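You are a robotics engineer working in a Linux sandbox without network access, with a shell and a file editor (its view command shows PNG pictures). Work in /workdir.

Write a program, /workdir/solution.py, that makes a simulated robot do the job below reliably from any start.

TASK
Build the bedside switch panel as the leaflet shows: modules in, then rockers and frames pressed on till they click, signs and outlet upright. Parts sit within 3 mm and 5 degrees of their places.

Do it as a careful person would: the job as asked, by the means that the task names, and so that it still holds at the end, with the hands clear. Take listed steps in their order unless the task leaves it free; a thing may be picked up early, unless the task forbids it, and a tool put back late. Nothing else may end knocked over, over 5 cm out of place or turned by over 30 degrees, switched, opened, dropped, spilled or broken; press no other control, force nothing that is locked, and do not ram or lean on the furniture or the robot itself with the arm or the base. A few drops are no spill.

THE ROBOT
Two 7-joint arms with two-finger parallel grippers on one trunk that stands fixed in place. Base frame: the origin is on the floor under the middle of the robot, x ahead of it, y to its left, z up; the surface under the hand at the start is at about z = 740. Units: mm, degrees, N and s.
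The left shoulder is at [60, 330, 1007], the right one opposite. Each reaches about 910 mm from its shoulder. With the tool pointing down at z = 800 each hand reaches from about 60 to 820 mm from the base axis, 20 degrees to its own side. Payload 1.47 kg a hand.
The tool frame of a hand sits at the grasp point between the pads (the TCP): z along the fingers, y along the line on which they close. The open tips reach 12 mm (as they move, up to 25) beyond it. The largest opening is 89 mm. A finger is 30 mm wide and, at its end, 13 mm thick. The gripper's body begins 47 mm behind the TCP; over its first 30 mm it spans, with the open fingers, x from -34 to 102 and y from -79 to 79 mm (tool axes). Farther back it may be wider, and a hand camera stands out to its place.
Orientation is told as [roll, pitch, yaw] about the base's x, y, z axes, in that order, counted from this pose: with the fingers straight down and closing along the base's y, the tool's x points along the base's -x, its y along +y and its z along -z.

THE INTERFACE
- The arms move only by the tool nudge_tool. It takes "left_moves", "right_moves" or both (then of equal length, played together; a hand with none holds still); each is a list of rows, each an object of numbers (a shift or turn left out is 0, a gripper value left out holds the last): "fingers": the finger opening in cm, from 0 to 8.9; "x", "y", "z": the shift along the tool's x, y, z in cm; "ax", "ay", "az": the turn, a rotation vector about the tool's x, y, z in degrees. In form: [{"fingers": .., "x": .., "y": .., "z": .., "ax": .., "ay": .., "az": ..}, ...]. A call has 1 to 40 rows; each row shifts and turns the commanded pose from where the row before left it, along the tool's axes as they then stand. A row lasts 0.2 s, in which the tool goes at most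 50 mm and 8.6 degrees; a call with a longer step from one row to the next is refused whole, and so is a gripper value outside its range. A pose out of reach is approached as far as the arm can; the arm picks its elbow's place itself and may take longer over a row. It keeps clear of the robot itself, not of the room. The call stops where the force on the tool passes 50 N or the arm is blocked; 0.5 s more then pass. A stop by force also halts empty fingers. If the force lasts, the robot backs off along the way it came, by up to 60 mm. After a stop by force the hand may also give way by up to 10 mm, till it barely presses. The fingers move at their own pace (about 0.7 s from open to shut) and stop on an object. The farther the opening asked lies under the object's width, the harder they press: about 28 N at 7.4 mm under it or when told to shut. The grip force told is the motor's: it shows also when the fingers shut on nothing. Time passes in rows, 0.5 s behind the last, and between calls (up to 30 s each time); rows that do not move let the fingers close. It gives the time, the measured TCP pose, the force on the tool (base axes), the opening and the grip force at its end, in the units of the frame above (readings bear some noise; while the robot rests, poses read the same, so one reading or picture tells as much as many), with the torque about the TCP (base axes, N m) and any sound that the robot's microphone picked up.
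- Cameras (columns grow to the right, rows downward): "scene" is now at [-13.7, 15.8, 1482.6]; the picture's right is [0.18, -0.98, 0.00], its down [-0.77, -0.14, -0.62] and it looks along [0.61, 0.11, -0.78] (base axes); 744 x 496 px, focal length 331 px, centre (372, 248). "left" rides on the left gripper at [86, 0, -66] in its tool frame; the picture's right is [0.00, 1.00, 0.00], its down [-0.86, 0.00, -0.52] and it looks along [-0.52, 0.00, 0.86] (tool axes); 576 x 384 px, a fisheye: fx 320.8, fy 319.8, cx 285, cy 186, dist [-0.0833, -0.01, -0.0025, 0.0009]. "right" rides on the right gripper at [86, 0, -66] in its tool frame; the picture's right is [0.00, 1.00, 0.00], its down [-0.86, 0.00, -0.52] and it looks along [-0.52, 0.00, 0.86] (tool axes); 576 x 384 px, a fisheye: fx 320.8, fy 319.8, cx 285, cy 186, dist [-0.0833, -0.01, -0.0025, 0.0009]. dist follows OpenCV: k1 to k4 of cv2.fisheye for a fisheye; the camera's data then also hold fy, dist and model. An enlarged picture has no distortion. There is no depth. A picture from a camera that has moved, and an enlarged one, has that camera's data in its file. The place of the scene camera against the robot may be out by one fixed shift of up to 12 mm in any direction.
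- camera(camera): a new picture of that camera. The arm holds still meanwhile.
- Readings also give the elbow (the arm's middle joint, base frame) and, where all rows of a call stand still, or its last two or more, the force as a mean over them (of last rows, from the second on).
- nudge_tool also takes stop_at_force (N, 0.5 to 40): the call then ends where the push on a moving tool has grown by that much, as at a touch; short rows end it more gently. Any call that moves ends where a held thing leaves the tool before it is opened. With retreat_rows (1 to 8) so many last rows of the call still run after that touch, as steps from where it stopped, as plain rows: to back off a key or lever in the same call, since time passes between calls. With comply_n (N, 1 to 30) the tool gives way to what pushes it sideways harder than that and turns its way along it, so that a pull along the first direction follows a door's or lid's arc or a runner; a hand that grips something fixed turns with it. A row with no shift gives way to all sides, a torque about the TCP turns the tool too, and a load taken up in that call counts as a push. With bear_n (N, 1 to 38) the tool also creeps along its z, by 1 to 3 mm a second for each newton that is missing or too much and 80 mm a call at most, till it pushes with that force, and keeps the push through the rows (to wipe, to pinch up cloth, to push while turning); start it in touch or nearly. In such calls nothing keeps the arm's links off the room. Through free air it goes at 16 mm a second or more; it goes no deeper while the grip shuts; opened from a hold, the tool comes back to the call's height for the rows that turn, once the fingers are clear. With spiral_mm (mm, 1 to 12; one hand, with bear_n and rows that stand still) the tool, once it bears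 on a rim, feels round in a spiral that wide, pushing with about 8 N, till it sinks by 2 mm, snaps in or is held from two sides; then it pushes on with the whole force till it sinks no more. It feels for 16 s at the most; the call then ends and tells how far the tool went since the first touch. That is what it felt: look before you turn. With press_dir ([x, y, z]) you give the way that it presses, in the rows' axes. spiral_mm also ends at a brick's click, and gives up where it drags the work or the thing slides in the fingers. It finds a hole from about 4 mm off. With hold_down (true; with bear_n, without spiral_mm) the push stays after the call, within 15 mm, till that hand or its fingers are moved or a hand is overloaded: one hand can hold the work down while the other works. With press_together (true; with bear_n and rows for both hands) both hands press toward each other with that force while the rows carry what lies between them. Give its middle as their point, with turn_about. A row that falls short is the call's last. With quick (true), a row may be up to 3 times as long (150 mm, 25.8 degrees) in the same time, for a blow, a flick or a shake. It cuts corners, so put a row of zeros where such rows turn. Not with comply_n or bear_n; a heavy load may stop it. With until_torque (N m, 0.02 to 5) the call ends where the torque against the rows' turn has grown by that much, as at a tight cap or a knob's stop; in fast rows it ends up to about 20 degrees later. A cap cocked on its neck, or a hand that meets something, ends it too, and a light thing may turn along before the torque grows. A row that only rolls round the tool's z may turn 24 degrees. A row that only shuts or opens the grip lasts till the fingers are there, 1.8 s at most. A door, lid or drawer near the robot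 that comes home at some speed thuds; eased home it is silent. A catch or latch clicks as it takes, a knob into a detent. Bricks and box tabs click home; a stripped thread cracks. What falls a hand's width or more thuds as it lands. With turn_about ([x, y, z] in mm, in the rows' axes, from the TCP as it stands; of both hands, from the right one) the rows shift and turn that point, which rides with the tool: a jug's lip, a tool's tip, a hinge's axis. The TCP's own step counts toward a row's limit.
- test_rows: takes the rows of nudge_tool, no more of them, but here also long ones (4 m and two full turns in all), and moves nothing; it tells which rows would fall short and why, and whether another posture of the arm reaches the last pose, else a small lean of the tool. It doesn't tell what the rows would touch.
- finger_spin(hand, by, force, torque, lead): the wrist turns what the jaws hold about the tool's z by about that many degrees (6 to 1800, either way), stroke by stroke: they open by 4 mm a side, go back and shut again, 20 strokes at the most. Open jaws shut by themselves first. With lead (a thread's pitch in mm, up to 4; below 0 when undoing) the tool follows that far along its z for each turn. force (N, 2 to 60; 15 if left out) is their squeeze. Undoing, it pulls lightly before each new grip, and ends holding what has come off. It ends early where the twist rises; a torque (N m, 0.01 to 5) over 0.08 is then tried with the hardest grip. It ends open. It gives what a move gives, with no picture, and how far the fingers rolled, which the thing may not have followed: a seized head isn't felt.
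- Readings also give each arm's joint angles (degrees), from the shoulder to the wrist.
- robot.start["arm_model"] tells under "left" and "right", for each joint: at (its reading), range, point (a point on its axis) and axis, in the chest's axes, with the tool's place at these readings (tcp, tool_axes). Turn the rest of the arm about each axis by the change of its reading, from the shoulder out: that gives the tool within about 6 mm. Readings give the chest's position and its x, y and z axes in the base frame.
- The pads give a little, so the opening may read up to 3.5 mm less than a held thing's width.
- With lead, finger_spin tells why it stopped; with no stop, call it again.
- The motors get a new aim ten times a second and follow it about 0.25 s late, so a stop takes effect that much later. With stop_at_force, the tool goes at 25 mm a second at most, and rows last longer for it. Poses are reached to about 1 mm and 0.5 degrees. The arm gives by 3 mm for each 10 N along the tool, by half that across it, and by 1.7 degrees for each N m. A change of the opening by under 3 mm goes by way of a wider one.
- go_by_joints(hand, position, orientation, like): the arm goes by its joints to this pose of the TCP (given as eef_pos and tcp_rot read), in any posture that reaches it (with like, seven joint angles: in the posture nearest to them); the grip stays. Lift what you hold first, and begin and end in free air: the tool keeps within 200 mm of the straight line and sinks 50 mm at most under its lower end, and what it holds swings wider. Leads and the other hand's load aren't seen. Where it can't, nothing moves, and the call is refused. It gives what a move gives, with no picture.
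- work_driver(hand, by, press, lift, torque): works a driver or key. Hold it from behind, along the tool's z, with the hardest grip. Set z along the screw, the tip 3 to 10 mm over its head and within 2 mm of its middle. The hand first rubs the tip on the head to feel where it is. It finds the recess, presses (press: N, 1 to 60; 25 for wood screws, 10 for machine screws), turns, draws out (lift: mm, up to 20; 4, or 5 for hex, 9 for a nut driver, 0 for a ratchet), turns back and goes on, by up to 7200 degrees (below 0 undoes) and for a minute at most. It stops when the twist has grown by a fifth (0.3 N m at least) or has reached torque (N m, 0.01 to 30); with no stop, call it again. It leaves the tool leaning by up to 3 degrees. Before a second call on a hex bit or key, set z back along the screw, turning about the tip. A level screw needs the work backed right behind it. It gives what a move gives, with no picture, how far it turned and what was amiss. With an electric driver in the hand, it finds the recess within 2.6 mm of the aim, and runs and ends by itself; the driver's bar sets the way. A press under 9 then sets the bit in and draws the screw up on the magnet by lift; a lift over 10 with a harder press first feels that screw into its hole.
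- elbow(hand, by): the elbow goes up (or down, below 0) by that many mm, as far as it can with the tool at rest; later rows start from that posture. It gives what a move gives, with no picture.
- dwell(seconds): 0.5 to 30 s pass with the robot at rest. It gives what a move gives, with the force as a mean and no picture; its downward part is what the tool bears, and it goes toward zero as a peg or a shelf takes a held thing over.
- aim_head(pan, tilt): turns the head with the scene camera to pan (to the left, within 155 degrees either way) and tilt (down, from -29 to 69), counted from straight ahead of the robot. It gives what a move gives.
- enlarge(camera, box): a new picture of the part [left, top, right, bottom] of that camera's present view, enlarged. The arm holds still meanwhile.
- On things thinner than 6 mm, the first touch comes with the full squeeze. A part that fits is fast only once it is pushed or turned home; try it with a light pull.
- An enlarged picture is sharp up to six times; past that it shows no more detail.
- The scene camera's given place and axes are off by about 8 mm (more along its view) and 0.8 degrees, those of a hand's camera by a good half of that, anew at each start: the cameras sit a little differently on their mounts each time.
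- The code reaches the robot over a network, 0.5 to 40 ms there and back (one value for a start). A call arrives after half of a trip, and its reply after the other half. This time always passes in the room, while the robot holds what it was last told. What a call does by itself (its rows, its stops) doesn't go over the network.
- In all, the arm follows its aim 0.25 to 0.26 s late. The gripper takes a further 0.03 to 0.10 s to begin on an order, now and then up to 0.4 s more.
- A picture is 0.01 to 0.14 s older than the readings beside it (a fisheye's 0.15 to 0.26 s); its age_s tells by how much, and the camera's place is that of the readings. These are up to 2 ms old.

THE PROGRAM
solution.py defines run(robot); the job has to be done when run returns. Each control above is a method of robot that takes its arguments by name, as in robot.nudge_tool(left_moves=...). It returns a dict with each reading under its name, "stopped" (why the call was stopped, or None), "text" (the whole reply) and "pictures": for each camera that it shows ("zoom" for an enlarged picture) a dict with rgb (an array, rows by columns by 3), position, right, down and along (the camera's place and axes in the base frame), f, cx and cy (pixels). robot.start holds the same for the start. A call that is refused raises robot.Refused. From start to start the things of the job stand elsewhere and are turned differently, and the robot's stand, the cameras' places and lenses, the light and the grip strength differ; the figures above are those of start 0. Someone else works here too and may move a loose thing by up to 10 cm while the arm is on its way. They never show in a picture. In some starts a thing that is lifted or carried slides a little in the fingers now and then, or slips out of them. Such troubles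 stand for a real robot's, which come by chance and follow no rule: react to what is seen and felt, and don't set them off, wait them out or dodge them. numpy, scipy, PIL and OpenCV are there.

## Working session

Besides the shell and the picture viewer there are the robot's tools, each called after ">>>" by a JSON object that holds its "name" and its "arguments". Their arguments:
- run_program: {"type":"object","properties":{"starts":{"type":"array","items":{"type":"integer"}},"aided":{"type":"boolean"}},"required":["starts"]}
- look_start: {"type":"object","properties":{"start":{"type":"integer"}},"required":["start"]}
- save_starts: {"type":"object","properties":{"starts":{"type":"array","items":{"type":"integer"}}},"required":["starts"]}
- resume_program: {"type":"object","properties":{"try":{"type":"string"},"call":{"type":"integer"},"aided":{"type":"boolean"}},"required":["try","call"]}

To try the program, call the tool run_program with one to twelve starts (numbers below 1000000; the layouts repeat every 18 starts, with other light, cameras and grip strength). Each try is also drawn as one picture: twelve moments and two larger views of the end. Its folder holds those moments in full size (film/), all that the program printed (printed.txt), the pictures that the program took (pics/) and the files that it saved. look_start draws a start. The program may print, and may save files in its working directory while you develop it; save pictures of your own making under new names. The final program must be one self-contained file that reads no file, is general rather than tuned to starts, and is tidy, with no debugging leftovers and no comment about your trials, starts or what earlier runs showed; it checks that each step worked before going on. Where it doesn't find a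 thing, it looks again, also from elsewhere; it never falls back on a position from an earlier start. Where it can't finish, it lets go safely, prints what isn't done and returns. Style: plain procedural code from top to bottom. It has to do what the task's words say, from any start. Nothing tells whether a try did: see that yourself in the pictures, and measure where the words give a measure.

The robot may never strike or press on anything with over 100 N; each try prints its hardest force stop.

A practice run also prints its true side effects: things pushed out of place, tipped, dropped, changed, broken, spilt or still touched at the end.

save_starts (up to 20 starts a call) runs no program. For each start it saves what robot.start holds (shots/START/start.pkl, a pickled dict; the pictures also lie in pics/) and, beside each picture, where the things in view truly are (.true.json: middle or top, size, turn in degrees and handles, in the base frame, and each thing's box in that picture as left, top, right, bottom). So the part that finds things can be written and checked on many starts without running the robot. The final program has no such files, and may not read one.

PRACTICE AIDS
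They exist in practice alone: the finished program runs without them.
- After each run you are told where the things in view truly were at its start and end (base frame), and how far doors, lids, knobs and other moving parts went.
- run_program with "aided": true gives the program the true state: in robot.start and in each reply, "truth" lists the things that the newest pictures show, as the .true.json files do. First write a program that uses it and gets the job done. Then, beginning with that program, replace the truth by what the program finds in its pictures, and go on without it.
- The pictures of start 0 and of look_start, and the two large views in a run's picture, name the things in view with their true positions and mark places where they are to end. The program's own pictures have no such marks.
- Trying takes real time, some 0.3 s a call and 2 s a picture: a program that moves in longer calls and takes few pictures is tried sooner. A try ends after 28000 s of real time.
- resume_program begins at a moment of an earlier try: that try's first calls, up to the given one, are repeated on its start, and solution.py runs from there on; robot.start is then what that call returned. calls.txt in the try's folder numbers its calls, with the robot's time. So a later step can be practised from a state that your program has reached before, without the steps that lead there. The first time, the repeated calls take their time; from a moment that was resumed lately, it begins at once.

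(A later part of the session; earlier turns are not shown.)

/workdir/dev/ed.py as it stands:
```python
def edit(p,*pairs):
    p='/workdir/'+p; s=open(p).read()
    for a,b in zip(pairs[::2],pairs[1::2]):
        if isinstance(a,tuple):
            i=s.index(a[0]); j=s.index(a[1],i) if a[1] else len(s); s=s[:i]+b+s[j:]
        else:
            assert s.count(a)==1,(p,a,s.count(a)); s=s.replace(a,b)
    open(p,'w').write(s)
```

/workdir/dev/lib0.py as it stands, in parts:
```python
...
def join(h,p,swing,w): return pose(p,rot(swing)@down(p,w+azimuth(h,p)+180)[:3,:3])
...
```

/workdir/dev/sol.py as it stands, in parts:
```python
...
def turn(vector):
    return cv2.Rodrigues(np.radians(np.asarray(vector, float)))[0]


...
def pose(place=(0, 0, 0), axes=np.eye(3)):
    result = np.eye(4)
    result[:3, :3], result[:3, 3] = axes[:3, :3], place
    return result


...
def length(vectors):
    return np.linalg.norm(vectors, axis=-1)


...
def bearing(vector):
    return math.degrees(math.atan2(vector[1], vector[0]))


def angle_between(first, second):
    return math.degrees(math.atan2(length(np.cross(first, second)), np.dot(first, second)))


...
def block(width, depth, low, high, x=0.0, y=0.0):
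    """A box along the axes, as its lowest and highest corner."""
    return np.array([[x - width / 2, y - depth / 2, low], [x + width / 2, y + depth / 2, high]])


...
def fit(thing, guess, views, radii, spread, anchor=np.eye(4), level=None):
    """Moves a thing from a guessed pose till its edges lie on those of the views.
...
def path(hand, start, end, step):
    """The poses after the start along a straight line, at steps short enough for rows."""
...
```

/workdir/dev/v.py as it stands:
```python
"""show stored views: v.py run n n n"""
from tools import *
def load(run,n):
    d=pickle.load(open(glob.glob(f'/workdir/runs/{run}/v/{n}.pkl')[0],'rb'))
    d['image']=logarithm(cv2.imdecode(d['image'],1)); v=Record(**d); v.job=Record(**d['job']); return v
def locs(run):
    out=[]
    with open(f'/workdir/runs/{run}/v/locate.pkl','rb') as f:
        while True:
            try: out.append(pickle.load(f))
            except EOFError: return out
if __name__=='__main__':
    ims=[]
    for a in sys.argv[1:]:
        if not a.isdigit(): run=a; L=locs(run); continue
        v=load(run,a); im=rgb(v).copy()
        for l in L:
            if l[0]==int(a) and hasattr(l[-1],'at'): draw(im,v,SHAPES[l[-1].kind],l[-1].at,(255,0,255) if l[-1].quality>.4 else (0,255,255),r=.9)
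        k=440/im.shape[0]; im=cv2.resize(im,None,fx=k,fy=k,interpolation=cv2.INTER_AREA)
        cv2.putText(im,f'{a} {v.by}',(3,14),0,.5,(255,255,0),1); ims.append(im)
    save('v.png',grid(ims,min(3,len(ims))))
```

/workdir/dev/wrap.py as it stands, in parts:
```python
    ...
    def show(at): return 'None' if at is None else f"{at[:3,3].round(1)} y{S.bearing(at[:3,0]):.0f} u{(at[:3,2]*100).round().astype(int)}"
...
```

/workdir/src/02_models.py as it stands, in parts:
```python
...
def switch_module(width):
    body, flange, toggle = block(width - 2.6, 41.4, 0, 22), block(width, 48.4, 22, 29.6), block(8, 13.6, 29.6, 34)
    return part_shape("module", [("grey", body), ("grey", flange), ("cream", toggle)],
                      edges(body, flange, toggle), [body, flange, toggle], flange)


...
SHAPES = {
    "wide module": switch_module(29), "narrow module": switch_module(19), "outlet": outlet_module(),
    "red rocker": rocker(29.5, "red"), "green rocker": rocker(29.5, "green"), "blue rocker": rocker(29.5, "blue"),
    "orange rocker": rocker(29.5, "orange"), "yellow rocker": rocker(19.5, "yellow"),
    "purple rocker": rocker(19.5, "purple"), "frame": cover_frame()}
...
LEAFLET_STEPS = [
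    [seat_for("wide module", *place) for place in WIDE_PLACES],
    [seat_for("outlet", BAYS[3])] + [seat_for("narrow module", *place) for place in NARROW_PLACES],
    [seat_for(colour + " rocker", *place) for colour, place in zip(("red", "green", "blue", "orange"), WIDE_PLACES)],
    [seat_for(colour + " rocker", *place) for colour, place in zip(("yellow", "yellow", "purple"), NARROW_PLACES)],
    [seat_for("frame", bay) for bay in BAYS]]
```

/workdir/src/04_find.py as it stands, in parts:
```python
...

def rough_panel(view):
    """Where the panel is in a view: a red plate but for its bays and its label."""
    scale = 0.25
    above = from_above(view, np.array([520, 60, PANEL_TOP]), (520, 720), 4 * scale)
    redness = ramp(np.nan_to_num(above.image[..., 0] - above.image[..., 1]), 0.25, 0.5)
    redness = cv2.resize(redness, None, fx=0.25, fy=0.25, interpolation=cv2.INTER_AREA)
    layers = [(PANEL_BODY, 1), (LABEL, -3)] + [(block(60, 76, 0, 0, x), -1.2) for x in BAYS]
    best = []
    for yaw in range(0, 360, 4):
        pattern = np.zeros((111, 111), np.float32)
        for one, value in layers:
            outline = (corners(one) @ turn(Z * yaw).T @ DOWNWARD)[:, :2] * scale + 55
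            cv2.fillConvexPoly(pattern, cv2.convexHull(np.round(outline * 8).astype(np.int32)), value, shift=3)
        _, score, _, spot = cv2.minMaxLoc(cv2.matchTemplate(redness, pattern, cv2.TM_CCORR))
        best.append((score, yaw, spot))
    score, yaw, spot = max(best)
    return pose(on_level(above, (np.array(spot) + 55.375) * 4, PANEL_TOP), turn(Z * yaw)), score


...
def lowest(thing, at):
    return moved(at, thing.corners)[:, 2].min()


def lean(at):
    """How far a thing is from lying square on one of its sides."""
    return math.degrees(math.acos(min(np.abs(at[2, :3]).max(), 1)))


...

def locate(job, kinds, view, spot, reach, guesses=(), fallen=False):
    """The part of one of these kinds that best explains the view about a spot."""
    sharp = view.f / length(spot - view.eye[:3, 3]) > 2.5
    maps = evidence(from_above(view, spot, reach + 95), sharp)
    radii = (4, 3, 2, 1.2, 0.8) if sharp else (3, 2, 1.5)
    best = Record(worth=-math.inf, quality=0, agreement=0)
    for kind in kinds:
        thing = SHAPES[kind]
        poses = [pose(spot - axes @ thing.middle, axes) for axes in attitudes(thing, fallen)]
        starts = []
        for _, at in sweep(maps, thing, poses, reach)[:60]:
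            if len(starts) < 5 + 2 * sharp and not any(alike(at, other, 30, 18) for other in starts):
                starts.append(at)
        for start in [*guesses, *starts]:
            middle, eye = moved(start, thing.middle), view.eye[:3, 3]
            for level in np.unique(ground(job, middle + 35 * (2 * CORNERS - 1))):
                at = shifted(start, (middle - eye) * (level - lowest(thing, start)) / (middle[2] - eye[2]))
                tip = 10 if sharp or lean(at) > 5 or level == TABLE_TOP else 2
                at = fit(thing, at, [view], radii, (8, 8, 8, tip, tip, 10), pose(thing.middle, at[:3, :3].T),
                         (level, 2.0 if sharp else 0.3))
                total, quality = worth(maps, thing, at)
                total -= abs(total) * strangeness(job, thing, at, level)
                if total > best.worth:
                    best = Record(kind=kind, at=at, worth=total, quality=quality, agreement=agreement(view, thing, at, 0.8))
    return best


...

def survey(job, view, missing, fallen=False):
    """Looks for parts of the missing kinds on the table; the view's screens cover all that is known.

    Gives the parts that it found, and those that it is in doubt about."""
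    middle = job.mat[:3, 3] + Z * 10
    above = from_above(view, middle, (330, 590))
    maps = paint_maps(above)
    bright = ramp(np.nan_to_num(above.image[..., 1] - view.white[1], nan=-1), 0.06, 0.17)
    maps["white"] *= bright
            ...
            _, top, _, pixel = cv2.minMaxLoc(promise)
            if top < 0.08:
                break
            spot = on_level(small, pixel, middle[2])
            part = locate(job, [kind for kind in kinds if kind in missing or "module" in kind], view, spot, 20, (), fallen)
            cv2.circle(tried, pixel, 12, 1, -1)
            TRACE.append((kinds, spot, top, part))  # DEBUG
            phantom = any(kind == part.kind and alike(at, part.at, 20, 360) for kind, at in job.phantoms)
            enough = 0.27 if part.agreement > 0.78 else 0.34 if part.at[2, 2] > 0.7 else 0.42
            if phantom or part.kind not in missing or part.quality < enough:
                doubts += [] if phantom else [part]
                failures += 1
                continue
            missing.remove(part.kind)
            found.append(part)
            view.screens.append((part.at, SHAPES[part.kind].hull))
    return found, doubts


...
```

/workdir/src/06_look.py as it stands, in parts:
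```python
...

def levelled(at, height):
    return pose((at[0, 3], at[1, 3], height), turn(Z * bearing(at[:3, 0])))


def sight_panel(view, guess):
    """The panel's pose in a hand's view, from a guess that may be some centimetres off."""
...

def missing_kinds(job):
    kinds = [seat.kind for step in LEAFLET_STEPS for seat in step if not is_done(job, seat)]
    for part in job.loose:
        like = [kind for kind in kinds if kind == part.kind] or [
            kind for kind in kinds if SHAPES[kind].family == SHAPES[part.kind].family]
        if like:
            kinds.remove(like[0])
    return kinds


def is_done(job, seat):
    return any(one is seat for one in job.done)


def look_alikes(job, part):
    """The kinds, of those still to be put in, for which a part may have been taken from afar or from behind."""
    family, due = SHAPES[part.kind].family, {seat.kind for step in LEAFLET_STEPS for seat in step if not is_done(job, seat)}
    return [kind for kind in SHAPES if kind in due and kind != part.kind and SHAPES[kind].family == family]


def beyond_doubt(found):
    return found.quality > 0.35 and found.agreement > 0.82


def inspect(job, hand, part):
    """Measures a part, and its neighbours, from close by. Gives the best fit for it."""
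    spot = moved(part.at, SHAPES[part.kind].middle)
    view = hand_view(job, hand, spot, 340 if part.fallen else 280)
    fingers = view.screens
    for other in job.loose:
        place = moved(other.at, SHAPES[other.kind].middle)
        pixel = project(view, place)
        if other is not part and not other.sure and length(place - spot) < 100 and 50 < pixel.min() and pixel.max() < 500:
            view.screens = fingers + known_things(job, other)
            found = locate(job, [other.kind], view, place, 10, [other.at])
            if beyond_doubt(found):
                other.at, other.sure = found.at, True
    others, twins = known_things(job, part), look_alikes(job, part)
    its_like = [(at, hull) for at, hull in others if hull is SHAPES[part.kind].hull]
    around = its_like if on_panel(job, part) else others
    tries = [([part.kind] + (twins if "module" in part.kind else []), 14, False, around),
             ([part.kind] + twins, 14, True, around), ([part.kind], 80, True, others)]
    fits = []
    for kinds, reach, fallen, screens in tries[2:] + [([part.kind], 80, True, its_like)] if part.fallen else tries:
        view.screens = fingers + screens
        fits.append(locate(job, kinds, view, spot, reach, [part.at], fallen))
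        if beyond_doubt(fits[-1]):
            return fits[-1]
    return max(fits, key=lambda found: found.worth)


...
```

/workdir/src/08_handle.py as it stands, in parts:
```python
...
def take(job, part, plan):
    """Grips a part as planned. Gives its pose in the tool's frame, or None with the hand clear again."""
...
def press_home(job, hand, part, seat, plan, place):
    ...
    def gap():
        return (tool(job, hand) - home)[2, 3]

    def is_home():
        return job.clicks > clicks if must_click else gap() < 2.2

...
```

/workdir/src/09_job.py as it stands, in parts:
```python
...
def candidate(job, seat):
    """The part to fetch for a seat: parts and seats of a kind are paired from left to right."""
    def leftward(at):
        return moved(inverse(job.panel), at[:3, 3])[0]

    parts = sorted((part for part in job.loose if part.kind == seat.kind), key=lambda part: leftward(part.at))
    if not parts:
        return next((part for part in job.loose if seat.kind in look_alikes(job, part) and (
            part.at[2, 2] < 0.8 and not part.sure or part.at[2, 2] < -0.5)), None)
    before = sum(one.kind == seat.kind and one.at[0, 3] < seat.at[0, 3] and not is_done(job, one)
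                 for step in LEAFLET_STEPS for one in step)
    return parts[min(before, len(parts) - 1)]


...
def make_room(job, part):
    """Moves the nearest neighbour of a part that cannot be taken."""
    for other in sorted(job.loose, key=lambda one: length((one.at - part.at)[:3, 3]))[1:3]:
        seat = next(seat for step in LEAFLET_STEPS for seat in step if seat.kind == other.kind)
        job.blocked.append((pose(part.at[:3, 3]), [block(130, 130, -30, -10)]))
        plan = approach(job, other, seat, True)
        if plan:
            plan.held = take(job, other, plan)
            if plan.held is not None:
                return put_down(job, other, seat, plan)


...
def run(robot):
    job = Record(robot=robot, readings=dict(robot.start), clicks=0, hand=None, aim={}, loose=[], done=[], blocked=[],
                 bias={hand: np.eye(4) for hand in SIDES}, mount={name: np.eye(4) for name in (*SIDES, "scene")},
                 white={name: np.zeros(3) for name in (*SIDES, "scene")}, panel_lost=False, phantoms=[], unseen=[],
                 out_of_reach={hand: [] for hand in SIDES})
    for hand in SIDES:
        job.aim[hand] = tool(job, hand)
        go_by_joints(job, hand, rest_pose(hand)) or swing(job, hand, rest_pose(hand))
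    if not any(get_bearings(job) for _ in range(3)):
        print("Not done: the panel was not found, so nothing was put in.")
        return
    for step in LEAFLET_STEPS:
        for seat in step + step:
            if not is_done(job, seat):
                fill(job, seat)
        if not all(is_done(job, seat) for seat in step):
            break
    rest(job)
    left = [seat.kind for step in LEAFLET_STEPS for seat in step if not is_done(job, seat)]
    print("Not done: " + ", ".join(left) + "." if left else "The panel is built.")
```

```bash
cd /workdir; python3 - <<'E'
import sys; sys.path.insert(0,'dev')
from ed import edit
edit('src/02_models.py',
'''block(width - 2.6, 41.4, 0, 22), block(width, 48.4, 22, 29.6), block(8, 13.6, 29.6, 34)''',
'''block(width - 2.6, 41.4, 0, 22.1), block(width, 48.5, 22.1, 29.7), block(8, 13.6, 29.7, 34)''',
'switch_module(29)','switch_module(29.05)','switch_module(19)','switch_module(19.05)')
edit('src/04_find.py',
'''def locate(job,''','''def bedded(view, thing, at, level):
    """A close fit, made good by what is known: a part that is nearly on the ground, and nearly flat, lies on it."""
    if abs(lowest(thing, at) - level) > 4:
        return at
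    flat = angle_between(at[:3, 2], Z) < 6
    start, tip = (levelled(at, at[2, 3]), 0.1) if flat else (at, 10)
    return fit(thing, start, [view], (3, 2, 1.2, 0.8), (8, 8, 8, tip, tip, 10), pose(thing.middle, start[:3, :3].T), (level, 0.3))


def locate(job,''',
'''                    best = Record(kind=kind, at=at, worth=total, quality=quality, agreement=agreement(view, thing, at, 0.8))
    return best
''','''                    best = Record(kind=kind, at=at, level=level, worth=total, quality=quality,
                                  agreement=agreement(view, thing, at, 0.8))
    if sharp and best.agreement > 0.6:
        at = bedded(view, SHAPES[best.kind], best.at, best.level)
        if agreement(view, SHAPES[best.kind], at, 0.8) > best.agreement - 0.08:
            best.at = at
    return best
''',
'''def rough_panel(view):''','''def levelled(at, height):
    return pose((at[0, 3], at[1, 3], height), turn(Z * bearing(at[:3, 0])))


def rough_panel(view):''',
'''            if phantom or part.kind not in missing or part.quality < enough:
''','''            if phantom or part.quality < enough:
''',
'''            missing.remove(part.kind)
''','''            strike_off(missing, part.kind)
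''',
'''def survey(job,''','''def strike_off(kinds, kind):
    """Takes a kind off a list, or else another of its family, since the part may have been mistaken."""
    like = [one for one in kinds if SHAPES[one].family == SHAPES[kind].family]
    if like:
        kinds.remove(kind if kind in like else like[0])


def survey(job,''')
edit('src/06_look.py',
'''def levelled(at, height):
    return pose((at[0, 3], at[1, 3], height), turn(Z * bearing(at[:3, 0])))


''','',
('def missing_kinds(job):','def is_done'),'''def due_kinds(job):
    return [seat.kind for step in LEAFLET_STEPS for seat in step if not is_done(job, seat)]


def missing_kinds(job):
    kinds, surplus = due_kinds(job), []
    for part in job.loose:
        (kinds.remove if part.kind in kinds else surplus.append)(part.kind)
    for kind in surplus:
        strike_off(kinds, kind)
    return kinds


''',
('    family, due = SHAPES[part.kind].family','def beyond_doubt'),'''    family = SHAPES[part.kind].family
    return [kind for kind in SHAPES if kind in due_kinds(job) and kind != part.kind and SHAPES[kind].family == family]


def face_up(part):
    return part.at[2, 2] > 0.7


''',
'''    tries = [([part.kind] + (twins if "module" in part.kind else []), 14, False, around),
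''','''    tries = [([part.kind] + twins * face_up(part), 14, False, around),
''')
edit('src/04_find.py','0.34 if part.at[2, 2] > 0.7 else','0.34 if face_up(part) else')
edit('src/08_handle.py','gap() < 2.2','gap() < 3.5')
edit('src/09_job.py',
('    if not parts:\n        return next','    before = sum'),'''    if not parts:
        kinds = [part.kind for part in job.loose]
        return next((part for part in job.loose if seat.kind in look_alikes(job, part) and not (part.sure and face_up(part))
                     and kinds.count(part.kind) > due_kinds(job).count(part.kind)), None)
''',
'''        if plan:
            plan.held = take(job, part, plan)
            if plan.held is not None:
                (put_in if plan.rest is None and kind == seat.kind else put_down)(job, part, seat, plan)
        elif is_known''','''        if kind != seat.kind and face_up(part):
            continue
        if plan:
            plan.held = take(job, part, plan)
            if plan.held is not None:
                (put_in if plan.rest is None else put_down)(job, part, seat, plan)
        elif is_known''',
'''    left = [seat.kind for step in LEAFLET_STEPS for seat in step if not is_done(job, seat)]
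    print("Not done: " + ", ".join(left) + "." if left else "The panel is built.")''',
'''    print("Not done: " + ", ".join(due_kinds(job)) + "." if due_kinds(job) else "The panel is built.")''')
E
sed -i 's/twins \* face_up(part)/(twins if face_up(part) else [])/' src/06_look.py; sh dev/build.sh; cd dev; cat > t25.py <<'E'
from v import *
for run in sys.argv[1:]:
    for l in locs(run):
        r=l[-1]
        if not hasattr(r,'at') or r.agreement<.8 or l[3]>15: continue
        v=load(run,l[0]); v.screens=l[6]; th=SHAPES[r.kind]
        lev=min((740,750,778),key=lambda z:abs(z-lowest(th,r.at))); at=bedded(v,th,r.at,lev); a=agreement(v,th,at,.8)
        if a<r.agreement-.05 or length((at-r.at)[:3,3])>3 or lean(at)>.7: print(run[4:],l[0],r.kind,show(r.at),'->',show(at),f'{r.agreement:.2f} {a:.2f}')
E
python3 t25.py 019_start3 019_start16 020_start0 020_start2 020_start11 020_start14 | sed 's/  */ /g'
```

```text
1733 dev/sol.py
start3 27 wide module [688. -59. 739.9] yaw 169.0 up [ 0.04 -0.03 1. ] -> [688.6 -59.7 740. ] yaw 168.3 up [ 0. -0. 1.] 0.98 0.90
start16 15 wide module [639.4 18.5 740.1] yaw 166.5 up [ 0. -0.03 1. ] -> [639.4 17.7 740.1] yaw 167.1 up [-0. -0. 1.] 0.89 0.83
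start16 20 narrow module [487.9 -20.1 750.1] yaw 149.8 up [ 0.01 -0.01 1. ] -> [488.1 -20. 750. ] yaw 149.7 up [0. 0. 1.] 0.86 0.80
start0 10 narrow module [692.4 335.7 748.6] yaw 52.2 up [0.79 0.6 0.05] -> [692.4 335.8 748.9] yaw 59.8 up [0.8 0.6 0.05] 0.94 0.93
start0 10 wide module [680.3 423.1 748.2] yaw 148.8 up [ 0.34 -0.01 0.94] -> [680.2 422.5 747.4] yaw 149.0 up [0.33 0.01 0.94] 1.00 1.00
start0 15 frame [536.7 443.6 749.5] yaw 103.3 up [-0.01 0. 1. ] -> [536.7 443.7 749.8] yaw 103.2 up [-0. -0. 1.] 0.98 0.89
start0 20 wide module [689.8 83.4 752.5] yaw 30.7 up [1. 0.04 0.06] -> [689.8 83.3 753.7] yaw 16.2 up [1. 0.04 0.05] 0.98 0.96
start0 21 wide module [616.8 483.1 765. ] yaw 11.7 up [0.96 0.27 0.05] -> [615.9 483.2 763.7] yaw 30.3 up [0.96 0.26 0.05] 0.93 0.93
start0 34 narrow module [692.9 335.8 747.7] yaw 28.8 up [0.8 0.6 0.08] -> [692.7 335.7 748.3] yaw 30.9 up [0.8 0.6 0.08] 0.94 0.96
start0 35 narrow module [650.8 491.7 758.6] yaw -174.3 up [-0.96 -0.26 0.05] -> [650.6 491.7 758.8] yaw 176.4 up [-0.96 -0.27 0.06] 1.00 1.00
start0 41 narrow module [448.3 539.9 747.8] yaw 102.7 up [-0.16 0.95 0.27] -> [448.3 540.2 748.2] yaw 103.0 up [-0.16 0.95 0.28] 0.99 0.98
start2 30 outlet [ 588. -384.5 745.6] yaw 23.4 up [0.22 0.03 0.97] -> [ 589.6 -383.5 746.3] yaw 23.3 up [0.19 0.01 0.98] 0.94 0.92
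start2 37 narrow module [417.2 92.5 751.8] yaw -1.9 up [0.02 0. 1. ] -> [417. 92.4 750.2] yaw -1.7 up [0. 0. 1.] 0.93 0.88
start2 46 narrow module [348.8 341.7 748.5] yaw 103.1 up [-0.28 0.92 0.28] -> [348.9 341.6 748.2] yaw 103.0 up [-0.28 0.92 0.28] 0.99 0.99
start11 10 wide module [583.1 348.7 752.8] yaw 99.0 up [-0.02 -0.01 1. ] -> [581.1 348.3 750.1] yaw 99.3 up [0. 0. 1.] 0.97 0.96
start11 12 wide module [581.2 343.4 752.2] yaw 98.0 up [-0.03 0.08 1. ] -> [580.2 345.6 750.1] yaw 97.9 up [ 0. -0. 1.] 0.96 0.97
start11 27 red rocker [723.8 72.9 747.5] yaw 16.8 up [0.4 0.04 0.92] -> [723.8 73.1 746.9] yaw 16.5 up [0.36 0.03 0.93] 0.94 0.91
start11 27 narrow module [739.1 2.4 754. ] yaw -127.8 up [ 0.93 0.35 -0.06] -> [739. 2.5 753. ] yaw -102.0 up [ 0.93 0.35 -0.05] 0.95 0.97
start14 26 narrow module [ 596.1 -150.3 753.8] yaw 67.8 up [ 1. -0.07 0.04] -> [ 596.1 -150.2 752.9] yaw 73.2 up [ 1. -0.07 0.04] 0.98 0.93
```

>>> {"name": "run_program", "arguments": {"starts": [11,14,9,13,15,8]}}

```text
start 11: the program ran to its end; ended at 1322 s after 965 calls; force stops 0; side effects: none; picture: runs/021_start11/film.png
truly, at the start (base frame, mm): wide switch module middle [606.0, 134.0, 767.0], turned 157.0 degrees; wide switch module middle [758.0, 14.0, 755.0], turned -159.0 degrees; wide switch module middle [581.0, 348.0, 767.0], turned 99.0 degrees; wide switch module middle [663.0, 270.0, 767.0], turned 137.0 degrees; narrow switch module middle [648.0, 372.0, 767.0], turned -179.0 degrees; narrow switch module middle [583.0, 56.0, 767.0], turned 140.0 degrees; narrow switch module middle [738.0, 466.0, 762.0], turned 115.0 degrees; outlet module middle [594.0, -33.0, 768.0], turned 145.0 degrees; wide rocker middle [727.0, 78.0, 752.0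], turned 18.0 degrees; wide rocker middle [589.0, 251.0, 754.0], turned 131.0 degrees; wide rocker middle [735.0, -186.0, 750.0], turned -85.0 degrees; wide rocker middle [708.0, 152.0, 754.0], turned -5.0 degrees; narrow rocker middle [731.0, 342.0, 749.0], turned -7.0 degrees; narrow rocker middle [713.0, -108.0, 754.0], turned 92.0 degrees; narrow rocker middle [675.0, 34.0, 754.0], turned 171.0 degrees; cover frame middle [500.0, 462.0, 756.0], turned -36.0 degrees
truly, at the end (base frame, mm): wide switch module middle [480.0, 200.0, 773.0], turned 90.0 degrees; wide switch module middle [480.0, 170.0, 773.0], turned -90.0 degrees; wide switch module middle [480.0, 289.0, 773.0], turned 90.0 degrees; wide switch module middle [480.0, 259.0, 773.0], turned 90.0 degrees; narrow switch module middle [481.0, 96.0, 773.0], turned 89.0 degrees; narrow switch module middle [481.0, 75.0, 773.0], turned 90.0 degrees; narrow switch module middle [480.0, 116.0, 773.0], turned 90.0 degrees; outlet module middle [481.0, 7.0, 774.0], turned -90.0 degrees; wide rocker middle [480.0, 289.0, 790.0], turned -90.0 degrees; wide rocker middle [480.0, 259.0, 790.0], turned -90.0 degrees; wide rocker middle [480.0, 200.0, 790.0], turned -90.0 degrees; wide rocker middle [480.0, 170.0, 790.0], turned -90.0 degrees; narrow rocker middle [480.0, 116.0, 790.0], turned -90.0 degrees; narrow rocker middle [481.0, 96.0, 790.0], turned -91.0 degrees; narrow rocker middle [481.0, 75.0, 790.0], turned -91.0 degrees; cover frame middle [480.0, 185.0, 784.0], turned 90.0 degrees
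A wide module slipped out of the fingers.
A wide module slipped out of the fingers.
The panel is built.
real 2329 cpu 175; stopped in row 3 (left hand): the held thing left the tool;

start 14: the program ran to its end; ended at 1055 s after 819 calls; force stops 0; side effects: none; picture: runs/021_start14/film.png
truly, at the start (base frame, mm): wide switch module middle [507.0, 259.0, 767.0], turned -120.0 degrees; wide switch module middle [613.0, -152.0, 755.0], turned -4.0 degrees; wide switch module middle [602.0, 321.0, 757.0], turned 38.0 degrees; wide switch module middle [448.0, -48.0, 767.0], turned -90.0 degrees; narrow switch module middle [408.0, 332.0, 767.0], turned -147.0 degrees; narrow switch module middle [517.0, 92.0, 767.0], turned 160.0 degrees; narrow switch module middle [423.0, 49.0, 767.0], turned 165.0 degrees; outlet module middle [444.0, -152.0, 768.0], turned 160.0 degrees; wide rocker middle [528.0, -168.0, 754.0], turned 16.0 degrees; wide rocker middle [560.0, 194.0, 754.0], turned -64.0 degrees; wide rocker middle [432.0, -339.0, 754.0], turned 42.0 degrees; wide rocker middle [239.0, 175.0, 744.0], turned -174.0 degrees; narrow rocker middle [368.0, 435.0, 752.0], turned 69.0 degrees; narrow rocker middle [420.0, -240.0, 754.0], turned -176.0 degrees; narrow rocker middle [591.0, 59.0, 744.0], turned -179.0 degrees; cover frame middle [325.0, 325.0, 756.0], turned -90.0 degrees
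truly, at the end (base frame, mm): wide switch module middle [330.0, 159.0, 773.0], turned -90.0 degrees; wide switch module middle [330.0, 69.0, 773.0], turned -90.0 degrees; wide switch module middle [330.0, 189.0, 773.0], turned 90.0 degrees; wide switch module middle [330.0, 99.0, 773.0], turned -90.0 degrees; narrow switch module middle [330.0, 15.0, 773.0], turned 90.0 degrees; narrow switch module middle [330.0, -5.0, 773.0], turned 90.0 degrees; narrow switch module middle [329.0, -25.0, 773.0], turned 90.0 degrees; outlet module middle [330.0, -94.0, 774.0], turned -90.0 degrees; wide rocker middle [330.0, 189.0, 790.0], turned -90.0 degrees; wide rocker middle [330.0, 159.0, 790.0], turned -90.0 degrees; wide rocker middle [330.0, 99.0, 790.0], turned -90.0 degrees; wide rocker middle [330.0, 69.0, 790.0], turned -90.0 degrees; narrow rocker middle [330.0, 15.0, 790.0], turned -90.0 degrees; narrow rocker middle [330.0, -5.0, 790.0], turned -90.0 degrees; narrow rocker middle [329.0, -25.0, 790.0], turned -91.0 degrees; cover frame middle [330.0, 84.0, 784.0], turned 90.0 degrees
The panel is built.
real 1678 cpu 153; refused left [284.  138.8 868.1] y-40 u[ 44 -37 -82]; left h

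start 9: the program ran to its end; ended at 930 s after 726 calls; force stops 0; side effects: none; picture: runs/021_start9/film.png
truly, at the start (base frame, mm): wide switch module middle [502.0, -84.0, 767.0], turned -157.0 degrees; wide switch module middle [614.0, -12.0, 767.0], turned -147.0 degrees; wide switch module middle [433.0, 435.0, 767.0], turned -115.0 degrees; wide switch module middle [498.0, 52.0, 767.0], turned -90.0 degrees; narrow switch module middle [660.0, 444.0, 749.0], turned -27.0 degrees; narrow switch module middle [536.0, 123.0, 767.0], turned -64.0 degrees; narrow switch module middle [658.0, 351.0, 749.0], turned 176.0 degrees; outlet module middle [394.0, -244.0, 768.0], turned -40.0 degrees; wide rocker middle [612.0, 82.0, 754.0], turned 130.0 degrees; wide rocker middle [616.0, 286.0, 754.0], turned 19.0 degrees; wide rocker middle [568.0, -92.0, 754.0], turned 39.0 degrees; wide rocker middle [525.0, 201.0, 754.0], turned -112.0 degrees; narrow rocker middle [543.0, 393.0, 754.0], turned -71.0 degrees; narrow rocker middle [635.0, -139.0, 744.0], turned -177.0 degrees; narrow rocker middle [607.0, 154.0, 754.0], turned -40.0 degrees; cover frame middle [339.0, 461.0, 756.0], turned 82.0 degrees
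truly, at the end (base frame, mm): wide switch module middle [380.0, 169.0, 773.0], turned -90.0 degrees; wide switch module middle [380.0, 199.0, 773.0], turned -90.0 degrees; wide switch module middle [380.0, 289.0, 773.0], turned -90.0 degrees; wide switch module middle [380.0, 259.0, 773.0], turned -90.0 degrees; narrow switch module middle [380.0, 115.0, 773.0], turned -90.0 degrees; narrow switch module middle [380.0, 75.0, 773.0], turned -90.0 degrees; narrow switch module middle [380.0, 96.0, 773.0], turned 89.0 degrees; outlet module middle [380.0, 7.0, 774.0], turned -90.0 degrees; wide rocker middle [380.0, 289.0, 790.0], turned -90.0 degrees; wide rocker middle [380.0, 259.0, 790.0], turned -90.0 degrees; wide rocker middle [380.0, 199.0, 790.0], turned -90.0 degrees; wide rocker middle [380.0, 169.0, 790.0], turned -90.0 degrees; narrow rocker middle [380.0, 115.0, 790.0], turned -90.0 degrees; narrow rocker middle [380.0, 96.0, 790.0], turned -90.0 degrees; narrow rocker middle [380.0, 75.0, 790.0], turned -89.0 degrees; cover frame middle [380.0, 184.0, 784.0], turned 90.0 degrees
The panel is built.
real 1484 cpu 138; bear6; spiral; bear6; spiral

start 13: the program ran to its end; ended at 877 s after 670 calls; force stops 0; side effects: none; picture: runs/021_start13/film.png
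truly, at the start (base frame, mm): wide switch module middle [548.0, 82.0, 767.0], turned -90.0 degrees; wide switch module middle [548.0, -115.0, 767.0], turned -90.0 degrees; wide switch module middle [567.0, 261.0, 767.0], turned 64.0 degrees; wide switch module middle [535.0, -31.0, 767.0], turned 64.0 degrees; narrow switch module middle [712.0, 184.0, 749.0], turned -30.0 degrees; narrow switch module middle [582.0, 199.0, 767.0], turned -121.0 degrees; narrow switch module middle [696.0, 308.0, 757.0], turned 110.0 degrees; outlet module middle [533.0, -244.0, 768.0], turned 103.0 degrees; wide rocker middle [651.0, -54.0, 754.0], turned -89.0 degrees; wide rocker middle [421.0, 418.0, 754.0], turned 139.0 degrees; wide rocker middle [572.0, -356.0, 752.0], turned 150.0 degrees; wide rocker middle [552.0, 127.0, 754.0], turned 91.0 degrees; narrow rocker middle [478.0, 425.0, 754.0], turned 163.0 degrees; narrow rocker middle [590.0, 33.0, 754.0], turned 85.0 degrees; narrow rocker middle [674.0, 20.0, 753.0], turned 94.0 degrees; cover frame middle [456.0, 312.0, 756.0], turned -16.0 degrees
truly, at the end (base frame, mm): wide switch module middle [430.0, 158.0, 773.0], turned -90.0 degrees; wide switch module middle [430.0, 69.0, 773.0], turned -90.0 degrees; wide switch module middle [430.0, 188.0, 773.0], turned 90.0 degrees; wide switch module middle [430.0, 99.0, 773.0], turned 90.0 degrees; narrow switch module middle [430.0, -24.0, 773.0], turned 90.0 degrees; narrow switch module middle [430.0, -4.0, 773.0], turned 90.0 degrees; narrow switch module middle [430.0, 16.0, 773.0], turned 90.0 degrees; outlet module middle [430.0, -93.0, 774.0], turned -90.0 degrees; wide rocker middle [430.0, 188.0, 790.0], turned -90.0 degrees; wide rocker middle [430.0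, 158.0, 790.0], turned -90.0 degrees; wide rocker middle [430.0, 99.0, 790.0], turned -90.0 degrees; wide rocker middle [430.0, 69.0, 790.0], turned -90.0 degrees; narrow rocker middle [430.0, 16.0, 790.0], turned -90.0 degrees; narrow rocker middle [430.0, -4.0, 790.0], turned -90.0 degrees; narrow rocker middle [430.0, -24.0, 790.0], turned -90.0 degrees; cover frame middle [430.0, 84.0, 784.0], turned -90.0 degrees
The panel is built.
real 1373 cpu 129; bear6; spiral; bear6; spiral; bear6; spiral; bear6; take fai

start 15: the program ran to its end; ended at 1500 s after 983 calls; force stops 0; side effects: none; picture: runs/021_start15/film.png
truly, at the start (base frame, mm): wide switch module middle [692.0, 358.0, 757.0], turned -11.0 degrees; wide switch module middle [634.0, -76.0, 767.0], turned 44.0 degrees; wide switch module middle [486.0, 508.0, 767.0], turned -179.0 degrees; wide switch module middle [715.0, 67.0, 755.0], turned 3.0 degrees; narrow switch module middle [688.0, 464.0, 762.0], turned 66.0 degrees; narrow switch module middle [628.0, 68.0, 767.0], turned -13.0 degrees; narrow switch module middle [559.0, 259.0, 767.0], turned -47.0 degrees; outlet module middle [548.0, -93.0, 768.0], turned -90.0 degrees; wide rocker middle [545.0, 325.0, 754.0], turned -96.0 degrees; wide rocker middle [695.0, 256.0, 744.0], turned -176.0 degrees; wide rocker middle [665.0, -143.0, 754.0], turned -55.0 degrees; wide rocker middle [631.0, 166.0, 754.0], turned 72.0 degrees; narrow rocker middle [618.0, 388.0, 754.0], turned 104.0 degrees; narrow rocker middle [575.0, 81.0, 754.0], turned 94.0 degrees; narrow rocker middle [647.0, 268.0, 754.0], turned -169.0 degrees; cover frame middle [378.0, 426.0, 756.0], turned 176.0 degrees
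truly, at the end (base frame, mm): wide switch module middle [430.0, 259.0, 773.0], turned 90.0 degrees; wide switch module middle [430.0, 200.0, 773.0], turned 90.0 degrees; wide switch module middle [431.0, 289.0, 773.0], turned 90.0 degrees; wide switch module middle [431.0, 169.0, 773.0], turned -89.0 degrees; narrow switch module middle [430.0, 116.0, 773.0], turned 90.0 degrees; narrow switch module middle [430.0, 75.0, 773.0], turned -90.0 degrees; narrow switch module middle [431.0, 95.0, 773.0], turned -90.0 degrees; outlet module middle [430.0, 7.0, 774.0], turned -90.0 degrees; wide rocker middle [431.0, 289.0, 790.0], turned -90.0 degrees; wide rocker middle [430.0, 259.0, 790.0], turned -91.0 degrees; wide rocker middle [430.0, 200.0, 790.0], turned -90.0 degrees; wide rocker middle [431.0, 169.0, 790.0], turned -90.0 degrees; narrow rocker middle [430.0, 116.0, 790.0], turned -90.0 degrees; narrow rocker middle [470.0, 96.0, 782.0], turned -175.0 degrees; narrow rocker middle [430.0, 75.0, 790.0], turned -90.0 degrees; cover frame middle [378.0, 426.0, 756.0], turned 176.0 degrees
A yellow rocker slipped out of the fingers.
ABORT
real 2205 cpu 386; refused left [369.  227.5 874.9] y-18 u[ 54 -18 -82]; take f

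start 8: the program ran to its end; ended at 925 s after 705 calls; force stops 0; side effects: none; picture: runs/021_start8/film.png
truly, at the start (base frame, mm): wide switch module middle [448.0, 132.0, 767.0], turned -90.0 degrees; wide switch module middle [448.0, -65.0, 767.0], turned -90.0 degrees; wide switch module middle [464.0, 241.0, 767.0], turned -148.0 degrees; wide switch module middle [509.0, 37.0, 767.0], turned -83.0 degrees; narrow switch module middle [551.0, 358.0, 767.0], turned 29.0 degrees; narrow switch module middle [534.0, -23.0, 767.0], turned -143.0 degrees; narrow switch module middle [594.0, 17.0, 757.0], turned 5.0 degrees; outlet module middle [377.0, -296.0, 768.0], turned -126.0 degrees; wide rocker middle [449.0, -122.0, 754.0], turned 165.0 degrees; wide rocker middle [449.0, 60.0, 754.0], turned -176.0 degrees; wide rocker middle [521.0, -306.0, 752.0], turned 59.0 degrees; wide rocker middle [568.0, 165.0, 754.0], turned 41.0 degrees; narrow rocker middle [488.0, 314.0, 754.0], turned -106.0 degrees; narrow rocker middle [604.0, -180.0, 744.0], turned 60.0 degrees; narrow rocker middle [528.0, 90.0, 754.0], turned -90.0 degrees; cover frame middle [320.0, 400.0, 756.0], turned -54.0 degrees
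truly, at the end (base frame, mm): wide switch module middle [330.0, 208.0, 773.0], turned -90.0 degrees; wide switch module middle [331.0, 118.0, 773.0], turned -90.0 degrees; wide switch module middle [331.0, 238.0, 773.0], turned -91.0 degrees; wide switch module middle [331.0, 149.0, 773.0], turned -90.0 degrees; narrow switch module middle [331.0, 64.0, 773.0], turned -90.0 degrees; narrow switch module middle [331.0, 24.0, 773.0], turned -90.0 degrees; narrow switch module middle [331.0, 44.0, 773.0], turned 90.0 degrees; outlet module middle [330.0, -45.0, 774.0], turned -90.0 degrees; wide rocker middle [331.0, 238.0, 790.0], turned -90.0 degrees; wide rocker middle [330.0, 208.0, 790.0], turned -90.0 degrees; wide rocker middle [331.0, 149.0, 790.0], turned -90.0 degrees; wide rocker middle [331.0, 118.0, 790.0], turned -90.0 degrees; narrow rocker middle [331.0, 64.0, 790.0], turned -90.0 degrees; narrow rocker middle [331.0, 44.0, 790.0], turned -90.0 degrees; narrow rocker middle [331.0, 24.0, 790.0], turned -90.0 degrees; cover frame middle [330.0, 133.0, 784.0], turned -90.0 degrees
The panel is built.
real 1552 cpu 141; refused left [276.2 186.6 866.9] y-34 u[ 48 -32 -82]; left h
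```

```bash
cd /workdir; for s in 11 14 9 13 15 8; do echo "[$s]"; cat runs/021_start$s/notes.txt | sed 's/bear6; spiral/sp/g; s/, approached as far as the arm can: row . (row .: the arm would//g'| cut -c1-1500; done; grep -n "DROP" runs/021_start1[15]/log.txt
```

```text
[11]
stopped in row 3 (left hand): the held thing left the tool; travel failed left [480.6 288.7 803. ] y90 u[   0    0 -100]; DROP wide module [585.5 342.4 857.4] y91 u[   0    0 -100]; sp; stopped in row 3 (right hand): the held thing left the tool; travel failed right [ 560.1 -129.4  790.3] y22 u[ 73  29 -62]; DROP wide module [ 582.9 -122.   855.5] y22 u[-22  -9 -97]; bear6; bear6; sp; bear6; bear14; press failed blue rocker; bear6; bear14; press failed blue rocker; bear6; sp; sp; bear14; press failed yellow rocker; sp; bear14; press failed yellow rocker; sp; bear14; press failed yellow rocker; sp; bear14; press failed yellow rocker; sp; bear14; press failed yellow rocker; sp; bear14; press failed yellow rocker; sp; bear14; sp; held v 114 None; line_up refused frame
[14]
refused left [284.  138.8 868.1] y-40 u[ 44 -37 -82]; left hand out of reach meet; sp; bear6; bear6; bear14; press failed blue rocker; bear6; sp; refused left [233.2 410.3 856.9] y-56 u[ 27 -17 -95]; left hand out of reach meet; doubt purple rocker v 78; doubt purple rocker v 79; gone purple rocker v 79; stock v 80 missing []; sp; bear6; bear6
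[9]
sp; sp
[13]
sp; sp; sp; bear6; take failed frame; bear6
[15]
refused left [369.  227.5 874.9] y-18 u[ 54 -18 -82]; take failed wide module; kind narrow module is wide module; refused left [469.4 482.1 856.9] y36 u[ 64  46 -62]; sp; sp; stopped (left hand): the held thing left the tool; travel failed left [430.3  95.3 811.7] y90 u[   0    0 -100]; DROP yellow rocker [453.5  90.  844.7] y62 u[   0    1 -100]; doubt yellow rocker v 71; no plan yellow rocker [429.9  95.2 786.3] y89 u[  0 -12 -99] 3.8s; make room yellow rocker; no plan yellow rocker [429.9  95.2 786.3] y89 u[  0 -12 -99] 3.4s; take failed yellow rocker; doubt yellow rocker v 77; doubt yellow rocker v 79; take failed yellow rocker; doubt yellow rocker v 81; doubt yellow rocker v 83; take failed yellow rocker; no plan yellow rocker [430.6  94.7 784.1] y90 u[   0   -1 -100] 3.6s; make room yellow rocker; no plan yellow rocker [430.6  94.7 784.1] y90 u[   0   -1 -100] 3.9s; take failed yellow rocker; take failed yellow rocker; take failed yellow rocker; make room yellow rocker; take failed yellow rocker; doubt yellow rocker v 106; no plan yellow rocker [431.4  95.2 786.1] y-90 u[   1    0 -100] 4.2s; make room yellow rocker; no plan yellow rocker [431.4  95.2 786.1] y-90 u[   1    0 -100] 4.2s; no plan yellow rocker [431.3  94.9 786.3] y-90 u[   0   -2 -100] 3.1s; make room yellow rocker; no plan yellow rocker [431.3  94.9 786.3] y-90 u[   0   -2 -100] 2.9s; no plan yellow rocker [431.6  94.9 786.3] y-90 u[   0   -3 -100] 3.1s; make room yellow rocker; doubt frame v 112; no pla
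[8]
refused left [276.2 186.6 866.9] y-34 u[ 48 -32 -82]; left hand out of reach meet; stock v 9 missing ['blue rocker']; stock v 10 missing []; sp; sp; line_up refused narrow module; sp; sp; bear6; bear14; press failed yellow rocker; sp
runs/021_start11/log.txt:50: 131.3 c78 NOTE DROP wide module [585.5 342.4 857.4] y91 u[   0    0 -100]
runs/021_start11/log.txt:137: 283.1 c202 NOTE DROP wide module [ 582.9 -122.   855.5] y22 u[-22  -9 -97]
runs/021_start15/log.txt:339: 691.0 c514 NOTE DROP yellow rocker [453.5  90.  844.7] y62 u[   0    1 -100]
```

```bash
cd /workdir; sed -n 333,385p runs/021_start15/log.txt | cut -c1-185 | sed 's/  */ /g'; cd dev; python3 v.py 021_start15 71 72 73 76 77 78
```

```text
 679.4 c508 plan yellow rocker left w50/62 roll-61 tilt0 -> roll122 tilt0 SEAT 0.1s
 685.4 c511 lower left 0.9 xy [-0.5 0.1]
 686.3 c512 take True off [ 0.1 -0. 1.3] op 50.0
 691.0 c514 go_by_joints ['stopped (left hand): the held thing left the tool'] F [0.2, 0.3, -0.3] op 41.4
 691.0 c514 NOTE stopped (left hand): the held thing left the tool
 691.0 c514 NOTE travel failed left [430.3 95.3 811.7] y90 u[ 0 0 -100]
 691.0 c514 NOTE DROP yellow rocker [453.5 90. 844.7] y62 u[ 0 1 -100]
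 695.5 c518 locate v 70 yellow rocker 1 reach 80 -> yellow rocker [452.2 90.3 778. ] y2 u[ 0 0 100] q0.00 a0.35 2.5s
 695.5 c518 locate v 70 yellow rocker 1 reach 80 -> yellow rocker [430.1 95.4 787.7] y90 u[ -1 -16 -99] q0.70 a0.93 2.0s
 695.5 c518 examine True yellow rocker [430.1 95.4 787.7] y90 u[ -1 -16 -99] moved [-23.5 5.3 9.7]
 695.5 c518 plan yellow rocker left w50/60 slim roll-56 tilt-14 -> roll16 tilt46 [470.2 483.2 759.8] y-139 u[91 41 0] 2.5s
 705.4 c521 locate v 71 yellow rocker 1 reach 14 -> yellow rocker [431.3 94.1 789.1] y90 u[ -4 23 -97] q0.54 a0.74 0.5s
 705.4 c521 locate v 71 yellow rocker 2 reach 14 -> yellow rocker [431.3 94.1 789.1] y90 u[ -4 23 -97] q0.54 a0.74 1.4s
 705.4 c521 locate v 71 yellow rocker 1 reach 80 -> yellow rocker [350.8 85.4 749.3] y-180 u[-13 0 -99] q0.21 a0.47 2.9s
 705.4 c521 NOTE doubt yellow rocker v 71
 714.4 c524 locate v 72 yellow rocker 1 reach 14 -> yellow rocker [429.7 95. 786. ] y90 u[ 0 0 -100] q0.72 a0.87 0.4s
 714.4 c524 examine True yellow rocker [429.7 95. 786. ] y90 u[ 0 0 -100] moved [-0.4 -0.4 -1.7]
 714.4 c524 plan yellow rocker left w50/60 slim roll122 tilt0 -> roll0 tilt-0 [476.6 488.9 758. ] y21 u[ 0 0 -100] 3.2s
 721.1 c527 locate v 73 yellow rocker 1 reach 14 -> yellow rocker [429.9 95.2 786.3] y89 u[ 0 -12 -99] q0.63 a0.90 0.6s
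 721.1 c527 examine True yellow rocker [429.9 95.2 786.3] y89 u[ 0 -12 -99] moved [0.2 0.2 0.3]
 721.1 c527 NOTE no plan yellow rocker [429.9 95.2 786.3] y89 u[ 0 -12 -99] 3.8s
 721.1 c527 NOTE make room yellow rocker
 721.1 c527 plan purple rocker left w20/30 roll107 tilt0 -> roll0 tilt0 [632.7 247.4 750. ] y82 u[ 0 0 100] 0.7s
 730.5 c531 locate v 74 purple rocker 2 reach 14 -> purple rocker [647.1 267.9 750. ] y-169 u[ 0 0 100] q0.78 a0.98 2.1s
 730.5 c531 examine True purple rocker [647.1 267.9 750. ] y-169 u[ 0 0 100] moved [-0.6 0.1 0.2]
 730.5 c531 plan purple rocker left w20/30 roll107 tilt0 -> roll0 tilt-0 [632.7 247.4 750. ] y82 u[ 0 0 100] 0.7s
 738.3 c534 lower left -0.5 xy [0.6 0.7]
 739.2 c535 take True off [ 0.6 0.7 -0.3] op 19.7
 746.1 c538 lower left 0.3 xy [-1. -0.1]
 747.7 c539 nudge_tool ['stopped in row 5 (left hand): TOUCH'] F [-0.9, -0.1, 0.5] op 19.7
 747.7 c539 lower left 5.8 xy [-0.2 0.7]
 749.7 c541 put down purple rocker [632.7 247.4 750. ] y82 u[ 0 0 100]
 749.7 c541 NOTE no plan yellow rocker [429.9 95.2 786.3] y89 u[ 0 -12 -99] 3.4s
 759.3 c547 locate v 75 yellow rocker 1 reach 14 -> yellow rocker [430.2 95.3 786. ] y89 u[ 0 0 -100] q0.78 a0.88 0.3s
 759.3 c547 examine True yellow rocker [430.2 95.3 786. ] y89 u[ 0 0 -100] moved [ 0.3 0.1 -0.2]
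 759.3 c547 plan yellow rocker left w50/60 slim roll-58 tilt0 -> roll0 tilt-0 [632.8 318. 758. ] y179 u[ 0 0 -100] 2.6s
 764.7 c550 locate v 76 yellow rocker 1 reach 14 -> yellow rocker [431.1 94.2 789.3] y90 u[ -4 25 -97] q0.57 a0.88 0.5s
 764.7 c550 examine True yellow rocker [431.1 94.2 789.3] y90 u[ -4 25 -97] moved [ 0.9 -1.1 3.2]
 764.7 c550 plan yellow rocker left w50/60 slim roll-57 tilt0 -> roll-0 tilt15 [632.8 319.4 758. ] y179 u[ 0 0 -100] 1.3s
 769.4 c553 lower left 0.1 xy [-0.9 -0.1]
 771.1 c554 lower left -0.2 xy [-0.7 -0.2]
 775.0 c558 take False off [-0.8 0.1 39. ] op 59.7
 775.0 c558 NOTE take failed yellow rocker
 775.0 c558 plan yellow rocker left w50/60 slim roll-57 tilt0 -> roll-0 tilt15 [632.8 319.4 758. ] y179 u[ 0 0 -100] 1.2s
 779.2 c562 locate v 77 yellow rocker 1 reach 14 -> yellow rocker [431.7 94.2 787.9] y88 u[ 6 7 -100] q0.47 a0.71 0.5s
 779.2 c562 locate v 77 yellow rocker 2 reach 14 -> yellow rocker [431.3 94.6 787. ] y-95 u[ 2 5 -100] q0.47 a0.74 0.9s
 779.2 c562 locate v 77 yellow rocker 1 reach 80 -> yellow rocker [368.7 98.6 788. ] y-180 u[-26 0 -96] q0.24 a0.42 1.7s
 779.2 c562 NOTE doubt yellow rocker v 77
 786.8 c565 locate v 78 yellow rocker 1 reach 14 -> yellow rocker [430.9 95. 787.1] y-93 u[ 2 6 -100] q0.67 a0.86 0.3s
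 786.8 c565 examine True yellow rocker [430.9 95. 787.1] y-93 u[ 2 6 -100] moved [-0.1 0.8 -2.1]
 786.8 c565 plan yellow rocker left w50/60 roll119 tilt0 -> roll-0 tilt-4 [632.8 318. 758. ] y180 u[ 0 0 -100] 2.2s
 792.7 c569 locate v 79 yellow rocker 1 reach 14 -> yellow rocker [431.1 95.9 789.6] y-91 u[ -8 -23 -97] q0.52 a0.74 0.4s
 792.7 c569 locate v 79 yellow rocker 2 reach 14 -> yellow rocker [431.1 95.9 789.6] y-91 u[ -8 -23 -97] q0.52 a0.74 0.8s
```

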